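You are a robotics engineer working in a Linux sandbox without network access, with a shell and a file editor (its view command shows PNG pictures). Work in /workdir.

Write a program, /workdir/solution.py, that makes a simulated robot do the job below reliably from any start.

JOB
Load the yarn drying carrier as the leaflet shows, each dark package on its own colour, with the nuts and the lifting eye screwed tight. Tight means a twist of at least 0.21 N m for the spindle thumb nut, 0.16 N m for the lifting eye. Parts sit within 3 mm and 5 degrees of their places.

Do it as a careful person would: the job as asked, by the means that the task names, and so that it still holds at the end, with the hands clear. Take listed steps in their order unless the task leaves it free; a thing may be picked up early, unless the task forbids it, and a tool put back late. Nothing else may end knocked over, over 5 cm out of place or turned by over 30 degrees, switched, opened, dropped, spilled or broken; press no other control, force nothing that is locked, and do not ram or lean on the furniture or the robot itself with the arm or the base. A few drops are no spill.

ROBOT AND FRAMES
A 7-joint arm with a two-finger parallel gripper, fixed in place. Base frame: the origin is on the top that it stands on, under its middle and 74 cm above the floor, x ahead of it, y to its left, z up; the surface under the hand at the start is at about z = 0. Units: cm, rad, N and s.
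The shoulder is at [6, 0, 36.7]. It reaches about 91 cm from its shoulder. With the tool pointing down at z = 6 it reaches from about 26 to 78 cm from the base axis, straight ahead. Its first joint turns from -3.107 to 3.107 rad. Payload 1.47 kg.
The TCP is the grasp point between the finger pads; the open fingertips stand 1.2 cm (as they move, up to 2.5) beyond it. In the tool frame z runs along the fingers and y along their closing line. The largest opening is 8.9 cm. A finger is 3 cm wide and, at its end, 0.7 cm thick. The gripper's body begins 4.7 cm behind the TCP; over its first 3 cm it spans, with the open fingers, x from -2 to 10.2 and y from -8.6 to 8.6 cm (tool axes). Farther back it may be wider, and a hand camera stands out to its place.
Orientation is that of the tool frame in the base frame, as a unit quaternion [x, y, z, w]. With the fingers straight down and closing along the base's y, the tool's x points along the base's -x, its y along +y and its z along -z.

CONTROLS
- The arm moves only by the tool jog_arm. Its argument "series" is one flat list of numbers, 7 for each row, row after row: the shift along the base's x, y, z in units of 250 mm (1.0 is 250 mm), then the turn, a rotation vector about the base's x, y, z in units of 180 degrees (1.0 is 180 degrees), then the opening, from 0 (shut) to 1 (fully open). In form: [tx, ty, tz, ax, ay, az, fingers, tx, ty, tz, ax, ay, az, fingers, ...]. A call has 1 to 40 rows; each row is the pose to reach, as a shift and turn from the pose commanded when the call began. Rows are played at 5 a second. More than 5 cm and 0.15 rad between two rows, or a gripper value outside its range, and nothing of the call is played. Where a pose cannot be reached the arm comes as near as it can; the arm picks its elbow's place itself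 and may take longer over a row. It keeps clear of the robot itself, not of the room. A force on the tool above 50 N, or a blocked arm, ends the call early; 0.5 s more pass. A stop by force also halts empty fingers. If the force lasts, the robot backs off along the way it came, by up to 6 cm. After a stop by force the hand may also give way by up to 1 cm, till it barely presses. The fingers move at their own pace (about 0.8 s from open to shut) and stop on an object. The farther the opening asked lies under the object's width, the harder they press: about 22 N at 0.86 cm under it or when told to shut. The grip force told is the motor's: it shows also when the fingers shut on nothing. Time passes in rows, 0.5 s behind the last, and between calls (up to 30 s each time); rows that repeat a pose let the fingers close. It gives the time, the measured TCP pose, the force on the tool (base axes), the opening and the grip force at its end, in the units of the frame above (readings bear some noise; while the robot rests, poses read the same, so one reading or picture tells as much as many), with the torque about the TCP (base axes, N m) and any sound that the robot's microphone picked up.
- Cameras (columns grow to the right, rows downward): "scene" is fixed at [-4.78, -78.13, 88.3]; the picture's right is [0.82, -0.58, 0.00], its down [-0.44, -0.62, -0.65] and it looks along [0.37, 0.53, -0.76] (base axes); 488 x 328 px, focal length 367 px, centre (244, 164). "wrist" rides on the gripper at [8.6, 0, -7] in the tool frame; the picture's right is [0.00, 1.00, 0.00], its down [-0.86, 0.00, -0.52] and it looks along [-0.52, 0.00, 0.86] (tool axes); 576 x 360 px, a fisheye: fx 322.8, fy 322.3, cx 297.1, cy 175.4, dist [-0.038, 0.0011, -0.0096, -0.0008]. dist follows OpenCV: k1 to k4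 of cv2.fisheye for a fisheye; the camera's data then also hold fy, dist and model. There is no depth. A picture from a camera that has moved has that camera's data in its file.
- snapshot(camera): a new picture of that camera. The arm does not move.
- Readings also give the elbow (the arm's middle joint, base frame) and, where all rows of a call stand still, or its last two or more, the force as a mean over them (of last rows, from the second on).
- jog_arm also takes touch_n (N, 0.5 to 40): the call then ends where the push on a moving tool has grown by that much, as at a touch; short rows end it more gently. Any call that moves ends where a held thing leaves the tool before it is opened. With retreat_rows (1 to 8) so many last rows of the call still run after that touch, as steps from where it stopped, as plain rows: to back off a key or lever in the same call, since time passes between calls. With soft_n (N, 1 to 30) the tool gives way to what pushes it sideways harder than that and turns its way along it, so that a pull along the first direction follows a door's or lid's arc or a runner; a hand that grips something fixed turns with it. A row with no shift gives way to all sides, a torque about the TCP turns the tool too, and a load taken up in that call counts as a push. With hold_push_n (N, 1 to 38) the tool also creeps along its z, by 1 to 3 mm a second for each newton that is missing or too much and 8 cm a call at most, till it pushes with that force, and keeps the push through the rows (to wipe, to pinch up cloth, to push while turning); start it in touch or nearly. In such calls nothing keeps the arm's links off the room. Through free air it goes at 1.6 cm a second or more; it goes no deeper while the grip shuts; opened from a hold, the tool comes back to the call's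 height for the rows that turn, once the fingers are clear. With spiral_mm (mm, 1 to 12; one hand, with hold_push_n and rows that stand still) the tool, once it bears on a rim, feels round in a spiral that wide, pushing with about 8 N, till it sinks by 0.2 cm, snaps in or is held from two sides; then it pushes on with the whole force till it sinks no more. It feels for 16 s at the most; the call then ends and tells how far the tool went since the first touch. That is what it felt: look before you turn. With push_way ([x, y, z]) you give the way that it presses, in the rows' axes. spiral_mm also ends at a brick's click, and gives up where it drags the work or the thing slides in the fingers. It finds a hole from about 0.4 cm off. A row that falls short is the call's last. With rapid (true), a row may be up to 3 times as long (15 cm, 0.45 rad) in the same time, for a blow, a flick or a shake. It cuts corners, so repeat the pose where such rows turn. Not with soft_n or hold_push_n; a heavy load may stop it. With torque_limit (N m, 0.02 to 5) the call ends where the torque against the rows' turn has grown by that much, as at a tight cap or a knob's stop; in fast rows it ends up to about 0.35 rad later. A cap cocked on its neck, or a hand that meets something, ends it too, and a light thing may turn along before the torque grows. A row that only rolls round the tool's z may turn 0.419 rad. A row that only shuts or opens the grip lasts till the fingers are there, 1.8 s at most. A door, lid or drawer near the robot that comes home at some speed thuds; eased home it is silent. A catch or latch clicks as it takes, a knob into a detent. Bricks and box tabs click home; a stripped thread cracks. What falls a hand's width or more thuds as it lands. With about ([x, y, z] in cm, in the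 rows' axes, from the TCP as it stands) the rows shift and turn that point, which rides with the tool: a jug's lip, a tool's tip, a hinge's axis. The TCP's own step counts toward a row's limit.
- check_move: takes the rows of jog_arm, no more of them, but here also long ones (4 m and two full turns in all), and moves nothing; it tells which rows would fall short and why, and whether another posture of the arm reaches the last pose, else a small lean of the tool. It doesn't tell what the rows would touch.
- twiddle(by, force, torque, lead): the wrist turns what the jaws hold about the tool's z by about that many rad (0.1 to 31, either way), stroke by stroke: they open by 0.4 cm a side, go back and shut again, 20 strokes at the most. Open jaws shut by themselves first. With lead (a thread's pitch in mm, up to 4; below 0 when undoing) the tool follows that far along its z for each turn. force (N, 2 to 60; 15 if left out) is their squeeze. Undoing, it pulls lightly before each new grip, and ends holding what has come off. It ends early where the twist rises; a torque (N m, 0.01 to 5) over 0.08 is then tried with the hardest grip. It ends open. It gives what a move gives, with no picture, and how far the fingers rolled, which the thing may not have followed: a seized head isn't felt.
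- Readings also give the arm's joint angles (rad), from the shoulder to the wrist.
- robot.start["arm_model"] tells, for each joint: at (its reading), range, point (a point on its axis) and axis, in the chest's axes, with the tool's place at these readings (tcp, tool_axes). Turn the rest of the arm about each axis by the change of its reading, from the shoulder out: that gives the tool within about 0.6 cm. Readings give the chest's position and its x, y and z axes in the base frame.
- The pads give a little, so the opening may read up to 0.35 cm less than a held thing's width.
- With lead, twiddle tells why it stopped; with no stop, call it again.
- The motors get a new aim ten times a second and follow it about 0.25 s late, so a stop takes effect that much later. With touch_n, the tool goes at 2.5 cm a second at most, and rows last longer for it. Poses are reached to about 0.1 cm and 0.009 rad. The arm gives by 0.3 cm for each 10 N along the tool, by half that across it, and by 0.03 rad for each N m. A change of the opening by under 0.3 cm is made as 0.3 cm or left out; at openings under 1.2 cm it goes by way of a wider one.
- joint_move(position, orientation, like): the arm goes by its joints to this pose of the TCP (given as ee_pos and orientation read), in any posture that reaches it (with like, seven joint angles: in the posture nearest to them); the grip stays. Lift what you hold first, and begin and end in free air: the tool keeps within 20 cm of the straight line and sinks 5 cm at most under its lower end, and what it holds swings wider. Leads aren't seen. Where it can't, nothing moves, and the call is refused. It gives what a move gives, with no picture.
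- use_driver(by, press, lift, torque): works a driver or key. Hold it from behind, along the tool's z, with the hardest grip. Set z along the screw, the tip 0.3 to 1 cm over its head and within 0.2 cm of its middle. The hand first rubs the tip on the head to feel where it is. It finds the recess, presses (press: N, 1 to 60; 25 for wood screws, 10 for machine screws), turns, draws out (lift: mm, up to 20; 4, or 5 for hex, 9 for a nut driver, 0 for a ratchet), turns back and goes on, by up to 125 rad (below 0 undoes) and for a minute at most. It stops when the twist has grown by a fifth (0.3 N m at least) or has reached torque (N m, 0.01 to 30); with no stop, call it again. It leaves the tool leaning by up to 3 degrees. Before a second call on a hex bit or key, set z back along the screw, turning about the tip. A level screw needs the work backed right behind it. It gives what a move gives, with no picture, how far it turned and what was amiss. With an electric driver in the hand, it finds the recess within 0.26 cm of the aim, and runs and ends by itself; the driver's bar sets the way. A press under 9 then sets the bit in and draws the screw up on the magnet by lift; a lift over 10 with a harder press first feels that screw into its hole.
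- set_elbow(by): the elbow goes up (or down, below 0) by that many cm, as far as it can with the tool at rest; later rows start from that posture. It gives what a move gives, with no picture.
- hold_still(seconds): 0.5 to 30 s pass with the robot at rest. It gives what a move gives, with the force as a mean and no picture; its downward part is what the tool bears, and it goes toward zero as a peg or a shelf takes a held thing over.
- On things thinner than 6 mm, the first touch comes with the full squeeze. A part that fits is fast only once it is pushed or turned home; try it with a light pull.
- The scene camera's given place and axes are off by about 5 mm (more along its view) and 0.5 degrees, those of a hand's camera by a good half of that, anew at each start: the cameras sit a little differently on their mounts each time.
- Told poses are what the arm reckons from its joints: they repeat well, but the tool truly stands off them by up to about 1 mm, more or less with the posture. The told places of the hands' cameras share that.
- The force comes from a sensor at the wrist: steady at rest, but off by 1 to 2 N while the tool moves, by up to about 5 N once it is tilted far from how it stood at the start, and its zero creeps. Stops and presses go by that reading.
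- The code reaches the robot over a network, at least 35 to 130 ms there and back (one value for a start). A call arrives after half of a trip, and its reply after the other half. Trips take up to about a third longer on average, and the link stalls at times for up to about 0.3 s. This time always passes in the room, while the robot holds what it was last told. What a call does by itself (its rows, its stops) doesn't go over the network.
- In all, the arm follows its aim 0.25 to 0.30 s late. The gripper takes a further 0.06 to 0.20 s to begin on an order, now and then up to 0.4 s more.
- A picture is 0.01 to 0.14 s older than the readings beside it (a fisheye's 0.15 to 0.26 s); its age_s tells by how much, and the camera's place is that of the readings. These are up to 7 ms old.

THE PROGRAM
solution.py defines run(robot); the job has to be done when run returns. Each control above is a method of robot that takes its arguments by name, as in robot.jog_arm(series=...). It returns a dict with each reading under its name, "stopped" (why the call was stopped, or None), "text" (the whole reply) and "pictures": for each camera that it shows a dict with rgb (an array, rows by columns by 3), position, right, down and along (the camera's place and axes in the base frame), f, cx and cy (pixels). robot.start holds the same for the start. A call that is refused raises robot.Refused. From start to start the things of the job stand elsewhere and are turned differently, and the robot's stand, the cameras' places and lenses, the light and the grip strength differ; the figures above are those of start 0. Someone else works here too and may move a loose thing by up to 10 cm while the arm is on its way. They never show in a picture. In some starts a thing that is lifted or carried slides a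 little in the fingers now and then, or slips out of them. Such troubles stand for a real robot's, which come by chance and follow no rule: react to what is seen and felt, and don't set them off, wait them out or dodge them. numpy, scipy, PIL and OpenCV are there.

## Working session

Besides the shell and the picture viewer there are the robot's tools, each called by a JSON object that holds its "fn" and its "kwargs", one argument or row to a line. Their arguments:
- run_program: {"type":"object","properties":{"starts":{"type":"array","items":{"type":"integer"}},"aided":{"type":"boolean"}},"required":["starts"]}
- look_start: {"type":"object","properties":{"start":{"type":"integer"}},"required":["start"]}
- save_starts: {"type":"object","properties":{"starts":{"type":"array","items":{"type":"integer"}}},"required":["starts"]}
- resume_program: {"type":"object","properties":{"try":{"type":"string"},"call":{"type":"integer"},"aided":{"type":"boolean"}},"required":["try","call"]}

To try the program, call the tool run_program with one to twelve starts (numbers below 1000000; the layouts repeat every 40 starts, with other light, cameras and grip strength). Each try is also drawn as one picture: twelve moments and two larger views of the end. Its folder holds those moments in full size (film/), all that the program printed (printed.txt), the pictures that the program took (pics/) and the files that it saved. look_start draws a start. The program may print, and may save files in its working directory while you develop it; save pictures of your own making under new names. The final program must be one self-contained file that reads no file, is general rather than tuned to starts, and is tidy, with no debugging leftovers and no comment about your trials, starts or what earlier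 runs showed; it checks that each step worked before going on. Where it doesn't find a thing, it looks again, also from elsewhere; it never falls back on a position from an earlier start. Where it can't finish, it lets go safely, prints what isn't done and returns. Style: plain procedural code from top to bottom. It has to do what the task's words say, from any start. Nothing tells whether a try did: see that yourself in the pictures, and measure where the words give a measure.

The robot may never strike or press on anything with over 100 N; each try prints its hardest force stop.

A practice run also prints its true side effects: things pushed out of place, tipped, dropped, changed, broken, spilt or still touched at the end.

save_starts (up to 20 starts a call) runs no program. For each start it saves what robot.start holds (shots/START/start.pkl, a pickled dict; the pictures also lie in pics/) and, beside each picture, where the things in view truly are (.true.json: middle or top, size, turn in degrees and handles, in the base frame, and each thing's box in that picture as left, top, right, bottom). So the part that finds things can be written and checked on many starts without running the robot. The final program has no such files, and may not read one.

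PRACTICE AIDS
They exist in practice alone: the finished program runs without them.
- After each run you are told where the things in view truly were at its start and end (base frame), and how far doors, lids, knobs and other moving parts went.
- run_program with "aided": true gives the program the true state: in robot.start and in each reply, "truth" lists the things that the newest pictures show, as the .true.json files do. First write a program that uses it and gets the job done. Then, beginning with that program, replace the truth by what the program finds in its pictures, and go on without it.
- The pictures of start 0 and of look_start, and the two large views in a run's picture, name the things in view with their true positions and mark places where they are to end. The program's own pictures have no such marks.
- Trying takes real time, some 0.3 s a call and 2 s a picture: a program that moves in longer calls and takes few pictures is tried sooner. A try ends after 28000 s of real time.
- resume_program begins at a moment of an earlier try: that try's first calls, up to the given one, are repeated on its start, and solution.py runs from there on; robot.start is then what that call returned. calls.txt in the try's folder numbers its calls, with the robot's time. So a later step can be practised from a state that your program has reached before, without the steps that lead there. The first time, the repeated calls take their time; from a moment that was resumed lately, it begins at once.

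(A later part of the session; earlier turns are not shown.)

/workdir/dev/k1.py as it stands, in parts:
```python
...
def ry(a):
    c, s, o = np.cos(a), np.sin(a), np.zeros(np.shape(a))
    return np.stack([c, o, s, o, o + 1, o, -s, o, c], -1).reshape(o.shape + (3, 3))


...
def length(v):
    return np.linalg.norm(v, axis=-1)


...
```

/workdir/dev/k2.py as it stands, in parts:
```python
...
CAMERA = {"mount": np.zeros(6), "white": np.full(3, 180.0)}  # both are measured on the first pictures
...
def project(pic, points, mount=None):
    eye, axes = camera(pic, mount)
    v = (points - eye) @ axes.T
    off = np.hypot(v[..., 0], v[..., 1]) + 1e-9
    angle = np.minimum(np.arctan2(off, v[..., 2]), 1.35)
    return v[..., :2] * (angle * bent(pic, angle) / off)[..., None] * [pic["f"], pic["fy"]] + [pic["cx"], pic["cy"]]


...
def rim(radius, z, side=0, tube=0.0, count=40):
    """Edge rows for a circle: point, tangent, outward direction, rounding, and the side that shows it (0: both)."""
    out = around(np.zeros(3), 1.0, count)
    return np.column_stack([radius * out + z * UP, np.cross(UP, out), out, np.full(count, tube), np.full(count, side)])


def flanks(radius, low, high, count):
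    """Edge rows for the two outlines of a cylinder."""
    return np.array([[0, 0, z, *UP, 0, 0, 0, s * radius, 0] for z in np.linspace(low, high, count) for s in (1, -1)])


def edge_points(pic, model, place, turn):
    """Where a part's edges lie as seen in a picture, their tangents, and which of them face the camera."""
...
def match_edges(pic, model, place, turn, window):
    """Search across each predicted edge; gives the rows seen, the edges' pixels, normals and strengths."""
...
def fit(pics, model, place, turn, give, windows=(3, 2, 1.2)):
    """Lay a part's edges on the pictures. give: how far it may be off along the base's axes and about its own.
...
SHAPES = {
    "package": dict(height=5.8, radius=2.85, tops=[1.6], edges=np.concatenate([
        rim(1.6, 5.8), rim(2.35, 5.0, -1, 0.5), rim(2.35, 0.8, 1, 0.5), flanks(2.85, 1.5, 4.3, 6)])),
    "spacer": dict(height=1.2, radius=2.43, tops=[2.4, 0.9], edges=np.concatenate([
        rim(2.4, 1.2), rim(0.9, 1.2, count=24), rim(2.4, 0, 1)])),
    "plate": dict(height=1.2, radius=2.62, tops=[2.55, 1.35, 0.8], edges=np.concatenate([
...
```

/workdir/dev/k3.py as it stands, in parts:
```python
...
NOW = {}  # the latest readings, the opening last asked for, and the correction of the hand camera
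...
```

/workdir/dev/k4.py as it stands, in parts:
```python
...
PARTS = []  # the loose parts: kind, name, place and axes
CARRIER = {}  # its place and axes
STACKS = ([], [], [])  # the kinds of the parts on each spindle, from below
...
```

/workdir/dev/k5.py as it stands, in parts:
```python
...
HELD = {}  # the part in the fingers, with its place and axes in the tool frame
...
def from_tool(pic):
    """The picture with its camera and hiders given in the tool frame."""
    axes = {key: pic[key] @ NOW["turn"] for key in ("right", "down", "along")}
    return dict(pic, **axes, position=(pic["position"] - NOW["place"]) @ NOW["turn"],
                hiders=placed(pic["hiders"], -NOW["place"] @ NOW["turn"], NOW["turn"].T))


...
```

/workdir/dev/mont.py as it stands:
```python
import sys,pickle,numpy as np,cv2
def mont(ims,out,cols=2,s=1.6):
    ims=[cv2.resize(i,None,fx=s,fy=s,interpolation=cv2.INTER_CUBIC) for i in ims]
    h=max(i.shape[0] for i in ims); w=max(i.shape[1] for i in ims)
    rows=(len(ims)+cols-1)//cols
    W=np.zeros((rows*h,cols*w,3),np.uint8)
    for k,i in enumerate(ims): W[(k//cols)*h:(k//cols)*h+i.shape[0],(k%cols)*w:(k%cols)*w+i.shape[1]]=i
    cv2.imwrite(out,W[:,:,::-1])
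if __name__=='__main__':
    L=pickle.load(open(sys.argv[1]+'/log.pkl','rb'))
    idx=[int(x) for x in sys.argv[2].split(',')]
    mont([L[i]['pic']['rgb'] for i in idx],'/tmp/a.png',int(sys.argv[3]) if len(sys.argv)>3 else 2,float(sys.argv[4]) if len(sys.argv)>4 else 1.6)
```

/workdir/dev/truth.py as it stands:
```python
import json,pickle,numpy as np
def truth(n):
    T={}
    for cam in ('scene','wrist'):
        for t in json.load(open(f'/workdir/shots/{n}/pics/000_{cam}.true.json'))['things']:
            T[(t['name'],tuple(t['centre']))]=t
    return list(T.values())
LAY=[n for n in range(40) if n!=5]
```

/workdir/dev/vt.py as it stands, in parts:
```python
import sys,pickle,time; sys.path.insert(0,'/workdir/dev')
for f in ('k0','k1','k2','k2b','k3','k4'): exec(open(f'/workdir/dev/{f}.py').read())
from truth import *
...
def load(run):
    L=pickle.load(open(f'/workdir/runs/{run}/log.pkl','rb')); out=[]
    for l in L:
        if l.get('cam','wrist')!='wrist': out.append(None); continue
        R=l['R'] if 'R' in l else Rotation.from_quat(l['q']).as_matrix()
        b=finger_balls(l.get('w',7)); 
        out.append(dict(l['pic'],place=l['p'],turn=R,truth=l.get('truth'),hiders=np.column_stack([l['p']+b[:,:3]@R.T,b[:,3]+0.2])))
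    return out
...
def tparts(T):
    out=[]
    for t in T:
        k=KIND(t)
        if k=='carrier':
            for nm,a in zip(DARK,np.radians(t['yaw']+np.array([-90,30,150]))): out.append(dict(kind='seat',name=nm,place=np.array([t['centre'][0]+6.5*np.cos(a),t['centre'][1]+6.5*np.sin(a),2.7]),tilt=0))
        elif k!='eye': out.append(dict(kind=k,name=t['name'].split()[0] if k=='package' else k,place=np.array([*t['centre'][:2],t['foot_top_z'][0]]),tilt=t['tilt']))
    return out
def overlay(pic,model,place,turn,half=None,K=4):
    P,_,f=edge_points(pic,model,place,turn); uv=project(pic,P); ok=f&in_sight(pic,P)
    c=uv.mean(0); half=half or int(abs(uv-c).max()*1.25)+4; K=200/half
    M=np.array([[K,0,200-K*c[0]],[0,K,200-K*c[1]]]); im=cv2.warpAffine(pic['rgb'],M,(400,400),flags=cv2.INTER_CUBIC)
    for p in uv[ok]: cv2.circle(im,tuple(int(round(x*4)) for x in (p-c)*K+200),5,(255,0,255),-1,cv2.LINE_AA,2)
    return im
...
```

```bash
cd /workdir; grep -v "^ *[<>] \(hover\|measure_held\|aim\|seated\|missing\)" runs/015_start11/trace.txt | awk '/> take/{c++} c==1 || c==6' | grep -v "snap\|eye_in\|find_carr" | cut -c1-200 | head -50; echo; grep -c REFUSED runs/015*/trace.txt; grep -h "held \[" runs/015*/trace.txt | cut -c1-120; grep -A12 "> take {plate" runs/015_start2/trace.txt | tail -14 | cut -c1-200
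```

```text
 > take {green [19.66 36.53  0.53]} t=75
  way 141 rank 0 cost 0.6 z[-0.  0. -1.] x[ 0.97 -0.26 -0.  ] q[ 0.73  0.79  0.7   2.01  2.31 -0.66 -0.9 ]
    fit recheck ([19.71 36.49  0.42], z[ 0.02 -0.    1.  ], 0.87)
  < recheck {green [19.66 36.53  0.53]} = True
    fit recheck ([19.61 36.49  0.7 ], z[ 0.04 -0.    1.  ], 0.73)
  < recheck {green [19.77 36.49  0.42]} = True
  #51 jog_arm {'touch_n': 5} p [19.71 36.55  8.14] w 6.99 F [0.3, -1.1, 1.7] T [0.08, 0.03, -0.01] STOP stopped in row 5: the force on the tool changed by as much as was asked; the commanded pose now 
  < reach_down  = False
  way 129 rank 0 cost 0.6 z[-0. -0. -1.] x[ 0.71  0.71 -0.  ] q[ 0.68  0.8   0.75  2.02  2.25 -0.69 -1.9 ]
    fit recheck ([19.81 36.22  0.7 ], z[0.01 0.01 1.  ], 0.21)
  < recheck {green [19.72 36.48  0.7 ]} = False
 < take  = False
 > survey  t=106
  < fit_carrier  = ([33.02 14.41 -0.  ], z[-0. -0.  1.], 0.82)
  < fit_carrier  = ([33.02 14.41 -0.  ], z[-0. -0.  1.], 0.82)
  < fit_carrier  = ([33.87 14.47 -0.  ], z[-0.  0.  1.], 0.54)
 < survey  = True
 > take {spacer [ 39.71 -12.97   0.55]} t=336
  way 141 rank 0 cost 1.3 z[ 0.  0. -1.] x[-0.26 -0.97 -0.  ] q[-0.39  0.44  0.01  2.6  -0.05  0.1   1.5 ]
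    fit recheck ([ 39.27 -13.     0.53], z[-0.02 -0.09  1.  ], 0.98)
  < recheck {spacer [ 39.71 -12.97   0.55]} = True
    fit recheck ([ 39.35 -13.12   0.85], z[-0.08 -0.04  1.  ], 0.74)
  < recheck {spacer [ 39.26 -13.05   0.52]} = True
  #217 jog_arm {'touch_n': 5} p [ 39.32 -13.18   3.26] w 6.22 F [0.4, 0.1, -0.2] T [-0.01, 0.06, 0.01]   
  < reach_down  = True
  < shut_on {spacer [ 39.31 -13.14   0.85]} 4.86 = True
 < take  = True
 > slip_on 1 t=354
   #222 joint_move REFUSED it found no way there; nothing moved
   #224 joint_move REFUSED it found no way there; nothing moved
   #225 joint_move REFUSED it found no way there; nothing moved
   #226 joint_move REFUSED it found no way there; nothing moved
   #227 joint_move REFUSED it found no way there; nothing moved
   way 129 rank 4 cost 1.2 z[-0. -0. -1.] x[-0.5  -0.87  0.  ] q[-0.79  0.56  1.54  2.65  2.21 -0.72  0.5 ]
     held [-0.01  0.    2.44] [ 0.   -0.01 -1.  ] -> [-0.28  0.07  2.58] [-0.05  0.   -1.  ]
   < fit_carrier  = ([32.88 14.54 -0.  ], z[-0. -0.  1.], 0.66)
     held [-0.28  0.07  2.58] [-0.05  0.   -1.  ] -> [-0.54  0.12  2.89] [ 0.03 -0.   -1.  ]
   < fit_carrier  = ([32.88 14.56 -0.  ], z[-0. -0.  1.], 0.69)
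     held [-0.54  0.12  2.89] [ 0.03 -0.   -1.  ] -> [-0.76  0.08  3.07] [ 0.05 -0.   -1.  ]
   < fit_carrier  = ([32.89 14.57 -0.  ], z[-0. -0.  1.], 0.70)
  #241 jog_arm {'touch_n': 7} p [27.01 10.6  18.34] w 4.88 F [0.6, 0.1, -0.5] T [0.07, 0.05, 0.0] STOP stopped in row 10: the force on the tool changed by as much as was asked; the commanded pose now 
     fit seated ([27.27 11.32  8.77], z[0. 0. 1.], 0.19)
 < slip_on  = False
 > survey  t=382
  < fit_carrier  = ([33.01 14.42 -0.  ], z[-0. -0.  1.], 0.74)
  < fit_carrier  = ([33.39 14.46 -0.  ], z[-0. -0.  1.], 0.52)
  < fit_carrier  = ([32.51 14.47  0.  ], z[-0.  0.  1.], 0.52)
 < survey  = True

runs/015_start11/trace.txt:6
runs/015_start2/trace.txt:56
runs/015_start4/trace.txt:0
     held [ 0.02 -0.    5.47] [-0.  0. -1.] -> [-0.12  0.22  5.3 ] [ 0.05 -0.   -1.  ]
     held [-0.12  0.22  5.3 ] [ 0.05 -0.   -1.  ] -> [-0.12  0.22  5.31] [ 0.05 -0.   -1.  ]
     held [-0.   -0.    5.39] [ 0.  0. -1.] -> [-0.01  0.06  5.38] [ 0.03  0.01 -1.  ]
     held [-0.02  0.    5.52] [-0. -0. -1.] -> [-0.31  0.09  5.54] [ 0.03 -0.   -1.  ]
     held [-0.03  0.    2.47] [-0. -0. -1.] -> [-0.3   0.07  2.76] [ 0.03 -0.   -1.  ]
     held [-0.01  0.    2.44] [ 0.   -0.01 -1.  ] -> [-0.28  0.07  2.58] [-0.05  0.   -1.  ]
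     held [-0.28  0.07  2.58] [-0.05  0.   -1.  ] -> [-0.54  0.12  2.89] [ 0.03 -0.   -1.  ]
     held [-0.54  0.12  2.89] [ 0.03 -0.   -1.  ] -> [-0.76  0.08  3.07] [ 0.05 -0.   -1.  ]
     held [-0.09  0.    2.62] [ 0.1   0.02 -0.99] -> [-0.51  0.15  2.69] [ 0.04  0.   -1.  ]
     held [-0.51  0.15  2.69] [ 0.04  0.   -1.  ] -> [-0.52  0.16  2.73] [ 0.05 -0.   -1.  ]
     held [-0.02  0.    5.46] [ 0.  0. -1.] -> [-0.16  0.07  5.36] [ 0.05 -0.   -1.  ]
     held [0.04 0.   5.34] [-0. -0. -1.] -> [-0.03 -0.05  5.3 ] [ 0.04 -0.01 -1.  ]
     held [-0.   -0.    5.47] [-0.  0. -1.] -> [-0.18 -0.07  5.34] [ 0.05 -0.   -1.  ]
     held [ 0.02 -0.    2.45] [-0.  0. -1.] -> [0.05 0.04 2.34] [-0.03 -0.   -1.  ]
     held [0.07 0.   2.51] [-0.  0. -1.] -> [-0.1   0.04  2.49] [-0.04 -0.   -1.  ]
     held [-0.04 -0.    2.47] [ 0. -0. -1.] -> [-0.15  0.05  2.36] [-0.03  0.   -1.  ]
     held [-0.    0.    5.36] [-0. -0. -1.] -> [-0.08 -0.07  5.48] [ 0.02  0.02 -1.  ]
     held [-0.03  0.    5.38] [-0.   -0.01 -1.  ] -> [-0.21 -0.02  5.19] [ 0.1  -0.   -0.99]
     held [-0.21 -0.02  5.19] [ 0.1  -0.   -0.99] -> [-0.2  -0.    5.21] [ 0.1  -0.   -0.99]
     held [-0.04 -0.    5.45] [ 0. -0. -1.] -> [-0.27 -0.01  5.55] [ 0.05  0.   -1.  ]
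     held [-0.14  0.    2.45] [ 0.  0. -1.] -> [-0.31  0.03  2.35] [ 0.11  0.   -0.99]
     held [-0.31  0.03  2.35] [ 0.11  0.   -0.99] -> [-0.26  0.03  2.29] [ 0.07 -0.   -1.  ]
     held [ 0.01 -0.    2.46] [ 0.    0.01 -1.  ] -> [-0.23  0.02  2.4 ] [ 0.14  0.   -0.99]
     held [-0.23  0.02  2.4 ] [ 0.14  0.   -0.99] -> [-0.08  0.06  2.3 ] [ 0.07 -0.   -1.  ]
     held [-0.08  0.06  2.3 ] [ 0.07 -0.   -1.  ] -> [-0.07  0.07  2.27] [ 0.06  0.   -1.  ]
     held [ 0.02 -0.    5.45] [-0. -0. -1.] -> [0.1  0.03 5.08] [ 0.06  0.   -1.  ]
     held [0.1  0.03 5.08] [ 0.06  0.   -1.  ] -> [0.14 0.04 5.03] [ 0.06  0.   -1.  ]
     held [ 0.05 -0.    5.31] [ 0. -0. -1.] -> [-0.13  0.16  5.43] [ 0.03 -0.   -1.  ]
     held [-0.1   0.    5.47] [ 0.01 -0.   -1.  ] -> [-0.23  0.16  5.38] [ 0.05 -0.   -1.  ]
     held [0.06 0.   2.51] [-0.01 -0.   -1.  ] -> [-0.13  0.16  2.61] [-0.05  0.   -1.  ]
     held [-0.11 -0.    2.84] [ 0.24 -0.02 -0.97] -> [-0.27  0.15  2.94] [ 0.06  0.   -1.  ]
     held [-0.27  0.15  2.94] [ 0.06  0.   -1.  ] -> [-0.3   0.16  2.95] [ 0.05  0.   -1.  ]
     held [-0.07  0.    2.7 ] [ 0.15 -0.02 -0.99] -> [-0.21  0.17  2.66] [-0.04  0.   -1.  ]
     held [-0.21  0.17  2.66] [-0.04  0.   -1.  ] -> [-0.28  0.19  2.76] [-0.03  0.   -1.  ]
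     held [0.01 0.   5.37] [-0.  0. -1.] -> [-0.28  0.17  5.19] [ 0.1   0.   -0.99]
     held [-0.28  0.17  5.19] [ 0.1   0.   -0.99] -> [-0.31  0.15  5.15] [ 0.1   0.   -0.99]
     held [-0.13 -0.    5.4 ] [ 0. -0. -1.] -> [0.34 0.17 5.64] [-0.21 -0.   -0.98]
     held [0.34 0.17 5.64] [-0.21 -0.   -0.98] -> [-0.27  0.21  5.44] [ 0.05  0.01 -1.  ]
     held [-0.27  0.21  5.44] [ 0.05  0.01 -1.  ] -> [0.24 0.13 5.6 ] [-0.16  0.01 -0.99]
--
 > take {plate [29.91 -4.75  0.54]} t=495
  way 43 rank 0 cost 2.0 z[-0.  0. -1.] x[ 0.26 -0.97 -0.  ] q[-1.03  0.8   1.02  2.73  1.46 -0.67 -0.3 ]
  snap 60 [30.5  -4.87 34.03]
    fit recheck ([29.97 -4.65  0.45], z[ 0.02 -0.1   0.99], 0.95)
  < recheck {plate [29.91 -4.75  0.54]} = True
  snap 61 [29.89 -4.75 10.94]
    fit recheck ([29.96 -4.67  0.32], z[ 0.02 -0.06  1.  ], 0.74)
  < recheck {plate [29.97 -4.65  0.45]} = True
  #384 jog_arm {'touch_n': 5} p [29.99 -4.69  2.68] w 6.51 F [0.3, -0.2, 0.1] T [0.02, 0.04, -0.01]   
  < reach_down  = True
  < shut_on {plate [29.97 -4.71  0.32]} 5.24 = True
 < take  = True
 > slip_on 2 t=514
```

```bash
cd /workdir; sed -i "s/'k3','k4')/'k3','k4','k5')/" dev/vt.py; cat >> dev/vt.py <<'E'
def logof(run): return pickle.load(open(f'/workdir/runs/{run}/log.pkl','rb'))
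def restore(l):
    NOW.update(place=l['p'],turn=l['R'],width=l['w']); HELD.clear(); HELD.update(l['held']); CAMERA.update(l['cam']); CARRIER.clear(); CARRIER.update(l['carrier'])
    for a,b in zip(STACKS,l['stacks']): a[:]=b
    PARTS[:]=[dict(p) for p in l['parts']]
    return l['pic']
E
cat > /tmp/t7.py <<'E'
exec(open('/workdir/dev/vt.py').read())
ims=[]
for run,names in (('015_start2',('green','white','spacer','plate')),('015_start4',('red','white','spacer')),('015_start11',('spacer',))):
    L=logof(run)
    for nm in names:
        l=[l for l in L if l['held'].get('name')==nm][0]; pic=restore(l)
        pl=HELD['place']*[0,0,1]; pl[2]={'package':5.4,'spacer':2.45,'plate':2.45}[HELD['kind']]+0*pl[2]
        ims.append(overlay(from_tool(pic),SHAPES[HELD['kind']]['edges'],HELD['place'],ry(np.pi),half=105))
    print(run,CAMERA)
mont(ims,'/tmp/a.png',4,1.2)
E
python3 /tmp/t7.py
```

```text
015_start2 {'mount': array([ 0.59,  0.16, -0.16, -0.  , -0.  , -0.  ]), 'white': array([208., 200., 186.])}
015_start4 {'mount': array([ 0.75,  0.23, -0.38, -0.  ,  0.  ,  0.  ]), 'white': array([173., 170., 162.])}
015_start11 {'mount': array([ 0.25,  0.2 , -0.43, -0.  , -0.  , -0.  ]), 'white': array([183., 181., 173.])}
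```

View /tmp/a.png

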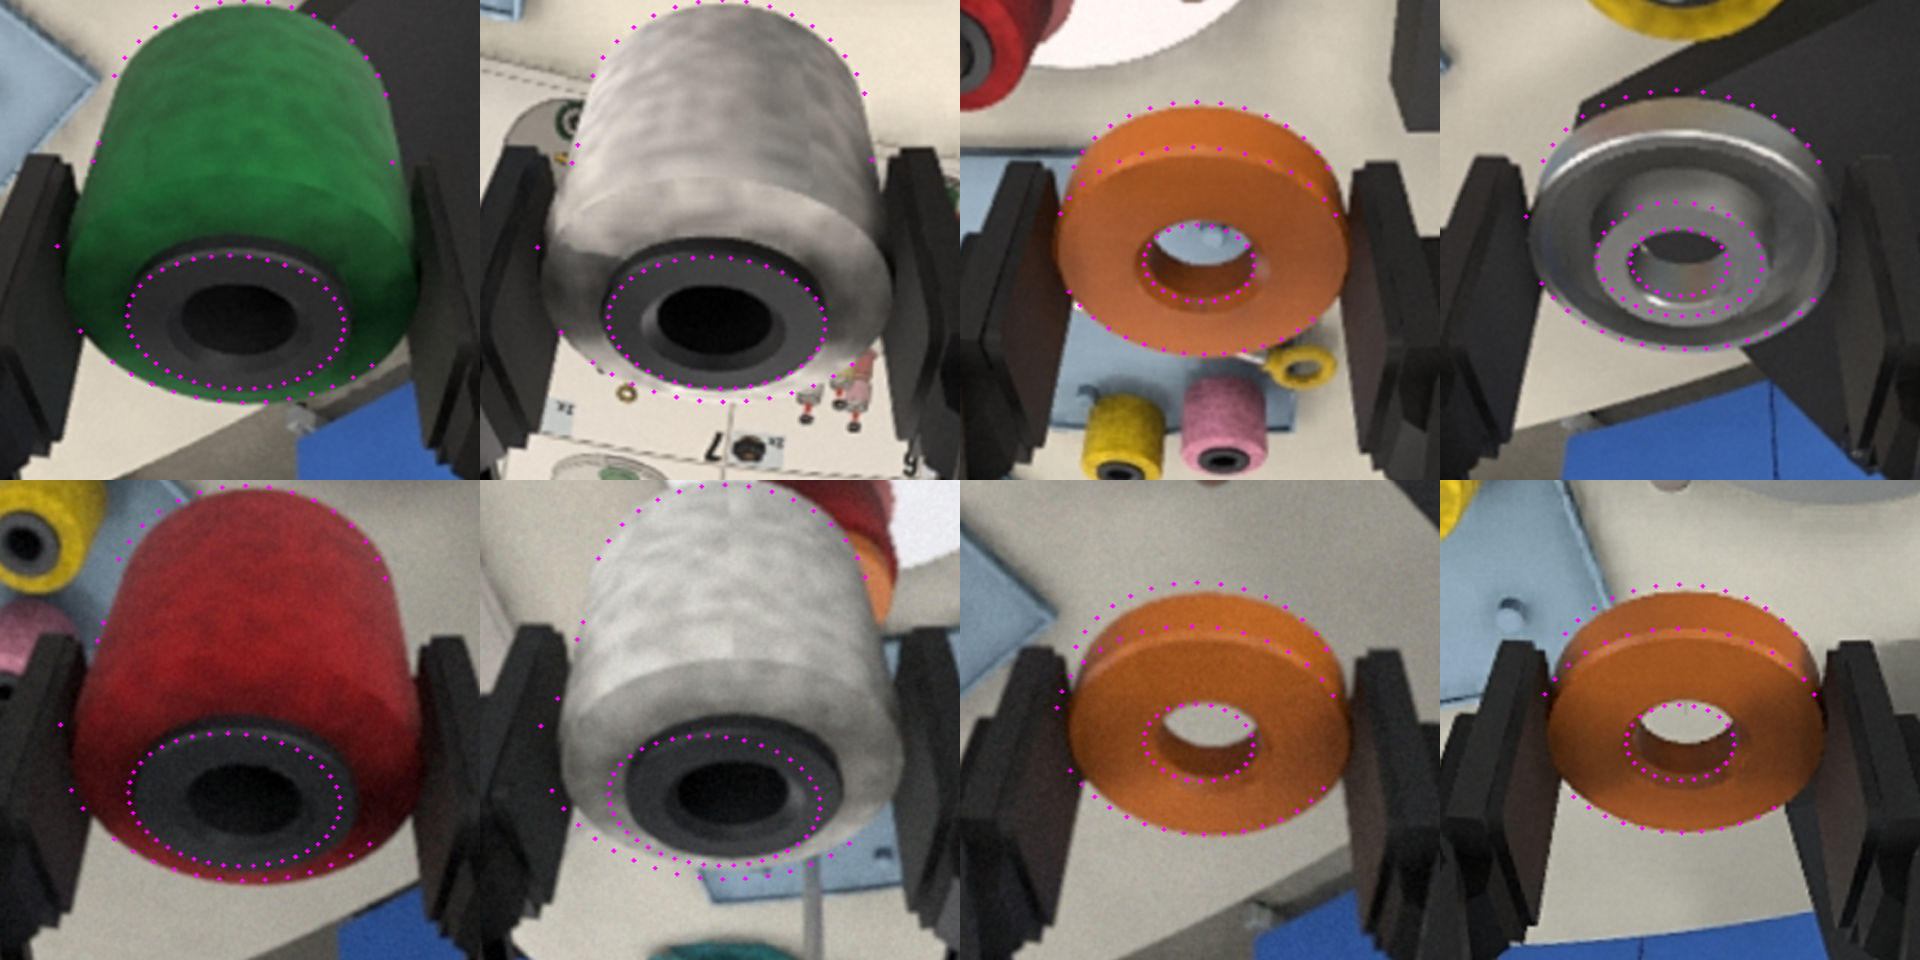

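```bash
cd /workdir; grep -v "^ *[<>] \(hover\|measure_held\|aim\|seated\|missing\)" runs/015_start2/trace.txt | grep -E "way|REFUSED|> take|> slip" | awk '/REFUSED/{n++;next} {if(n)print "   refused",n; n=0; print}' | sed 's/z\[.*q\[/q[/' | cut -c1-110 | grep -B3 -A1 refused; awk 'NR>=355 && NR<=372' runs/015_start2/calls.txt | cut -c1-60 | tr '\n' ';'; sed -n 386,398p runs/015_start2/calls.txt | cut -c1-100
```

```text
 > take {green [26.27 35.56  0.55]} t=70
  way 136 rank 0 cost 0.2 q[ 1.05  0.41  0.    2.45 -0.    0.28  2.1 ]
 > slip_on 0 t=97
   refused 13
   way 120 rank 20 cost 1.2 q[ 2.39 -0.5  -1.34  2.82  2.26 -0.65 -0.5 ]
--
 > take {spacer [39.41 -4.78  0.51]} t=188
  way 115 rank 0 cost 1.4 q[-0.16  0.41  0.01  2.67 -0.06  0.05 -0.1 ]
 > slip_on 0 t=203
   refused 8
   way 128 rank 12 cost 1.2 q[ 2.34 -0.38 -1.33  2.79  2.41 -0.57  0.1 ]
--
 > take {yellow [27.36 52.72  0.33]} t=300
  way 147 rank 0 cost 0.6 q[ 1.21  0.75 -0.03  1.8   0.04  0.59  0.9 ]
 > slip_on 0 t=317
   refused 5
   way 127 rank 4 cost 1.1 q[ 2.32 -0.59 -1.25  2.82  2.26 -0.75 -0.5 ]
--
 > take {plate [ 29.92 -12.96   0.58]} t=413
  way 68 rank 0 cost 1.6 q[-0.49  0.35  0.06  2.88  0.23 -0.09 -2.5 ]
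 > slip_on 0 t=429
   refused 7
   way 120 rank 12 cost 1.2 q[ 2.17 -0.59 -1.1   2.77  2.4  -0.82 -0.9 ]
--
 > take {plate [29.91 -4.75  0.54]} t=495
  way 43 rank 0 cost 2.0 q[-1.03  0.8   1.02  2.73  1.46 -0.67 -0.3 ]
 > slip_on 2 t=514
   refused 23
   way 125 None
355 516.9 s joint_move;
```

```bash
cd /workdir; cat > /tmp/t8.py <<'E'
exec(open('/workdir/dev/vt.py').read())
S={'package':[(1.6,5.8,-1),(1.6,5.45,1),(0.85,5.65,0),(2.85,4.9,-1),(2.85,0.9,1)],
   'spacer':[(2.4,1.15,-1),(2.35,1.15,1),(0.9,1.1,1),(1.0,1.2,-1),(2.4,0.05,1)],
   'plate':[(2.6,1.0,-1),(2.55,1.0,1),(1.35,1.2,-1),(1.35,1.2,1),(0.8,1.15,1),(0.85,1.2,-1),(2.6,0.05,1)]}
def model(k,s):
    m=[rim(r,z,int(sd)) for r,z,sd in s]
    return np.concatenate(m+([flanks(2.85,1.3,4.5,8)] if k=='package' else []))
D={k:[] for k in S}
for run in ('015_start2','015_start4','015_start11'):
    L=logof(run); T=tparts(truth(int(run.split('start')[1]))); seen=set()
    for l in L:
        pic=restore(l)
        if HELD:
            key=(HELD['name'],len(sum(STACKS,[])))
            if key in seen or HELD['turn'][2,2]>-.995: continue
            seen.add(key); D[HELD['kind']].append((dict(from_tool(pic),hiders=np.zeros((0,4))),dict(CAMERA),HELD['place'],ry(np.pi),[.3,.3,.3,0,0,0]))
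        elif l['p'][2]<16:
            t=min(T,key=lambda t:length((t['place']-l['p'])[:2]))
            if t['tilt']<2: D[t['kind']].append((pic,dict(CAMERA),t['place'],np.eye(3),[.3,.3,.3,0,0,0]))
for k in S:
    s=np.array(S[k],float); s0=s.copy(); poses=[d[2] for d in D[k]]
    for it,win in enumerate(((8,5,3),(4,2),(3,2),(2,1.5))):
        m=model(k,s); M=[];Q=[]
        for i,d in enumerate(D[k]):
            CAMERA.update(d[1]); poses[i],_,q=fit([d[0]],m,poses[i],d[3],d[4],win); Q.append(q); M.append(match_edges(d[0],m,poses[i],d[3],win[-1]+1))
        def f(x):
            ss=s0.copy(); ss[:,:2]+=x[:2*len(s)].reshape(-1,2); m=model(k,ss); out=[x[:2*len(s)]/0.02]
            for d,mm,p,dp in zip(D[k],M,poses,x[2*len(s):].reshape(-1,3)):
                CAMERA.update(d[1]); out.append(((project(d[0],edge_points(d[0],m[mm[0]],p+dp,d[3])[0])-mm[1])*mm[2]).sum(1)*mm[3])
            return np.concatenate(out)
        r=least_squares(f,np.concatenate([(s-s0)[:,:2].ravel(),np.zeros(3*len(poses))]),loss='soft_l1',max_nfev=6); s[:,:2]=s0[:,:2]+r.x[:2*len(s)].reshape(-1,2)
    print(k,len(poses),'q %.2f'%np.mean(Q),s.round(2).tolist())
    rows=np.concatenate([mm[0] for mm in M])//40; res=abs(r.fun[2*len(s):]); st=np.concatenate([mm[3] for mm in M])
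    print('  res',np.array([np.median(res[rows==g]/st[rows==g].clip(.01)) for g in range(rows.max()+1)]),'str',np.array([st[rows==g].mean() for g in range(rows.max()+1)]))
    m=model(k,s); ln=[]
    for d,p in zip(D[k],poses):
        CAMERA.update(d[1])
        if d[3][2,2]<0: ln.append(fit([d[0]],m,p,d[3],[.3,.3,.3,.01,.1,0],(5,3,2,1.5))[1][0,2])
    print('  lean',np.array(ln))
E
python3 /tmp/t8.py
```

```text
package 27 q 0.84 [[1.62, 5.79, -1.0], [1.6, 5.46, 1.0], [0.82, 5.64, 0.0], [2.62, 5.36, -1.0], [2.7, 0.88, 1.0]]
  res [0.22 0.45 0.21 0.34 0.34 0.43] str [0.96 0.97 0.98 0.96 0.94 0.97]
  lean [ 0.01  0.   -0.   -0.01 -0.    0.    0.    0.    0.01 -0.01 -0.05  0.01  0.   -0.01]
spacer 17 q 0.88 [[2.39, 1.22, -1.0], [2.44, 1.38, 1.0], [0.87, 1.0, 1.0], [0.87, 1.08, -1.0], [2.4, 0.05, 1.0]]
  res [0.22 0.72 0.3  0.14 0.42] str [1.   0.97 1.   1.   1.  ]
  lean [-0.   -0.    0.   -0.02 -0.   -0.   -0.01 -0.01]
plate 5 q 0.67 [[2.53, 0.76, -1.0], [2.56, 1.1, 1.0], [1.35, 1.21, -1.0], [1.38, 1.22, 1.0], [0.85, 1.16, 1.0], [0.86, 1.17, -1.0], [2.44, -0.01, 1.0]]
  res [1.01 0.6  0.42 0.41 0.16 0.56 1.35] str [1.   0.99 0.59 0.94 0.97 0.97 1.  ]
  lean [-0.02 -0.02]
```

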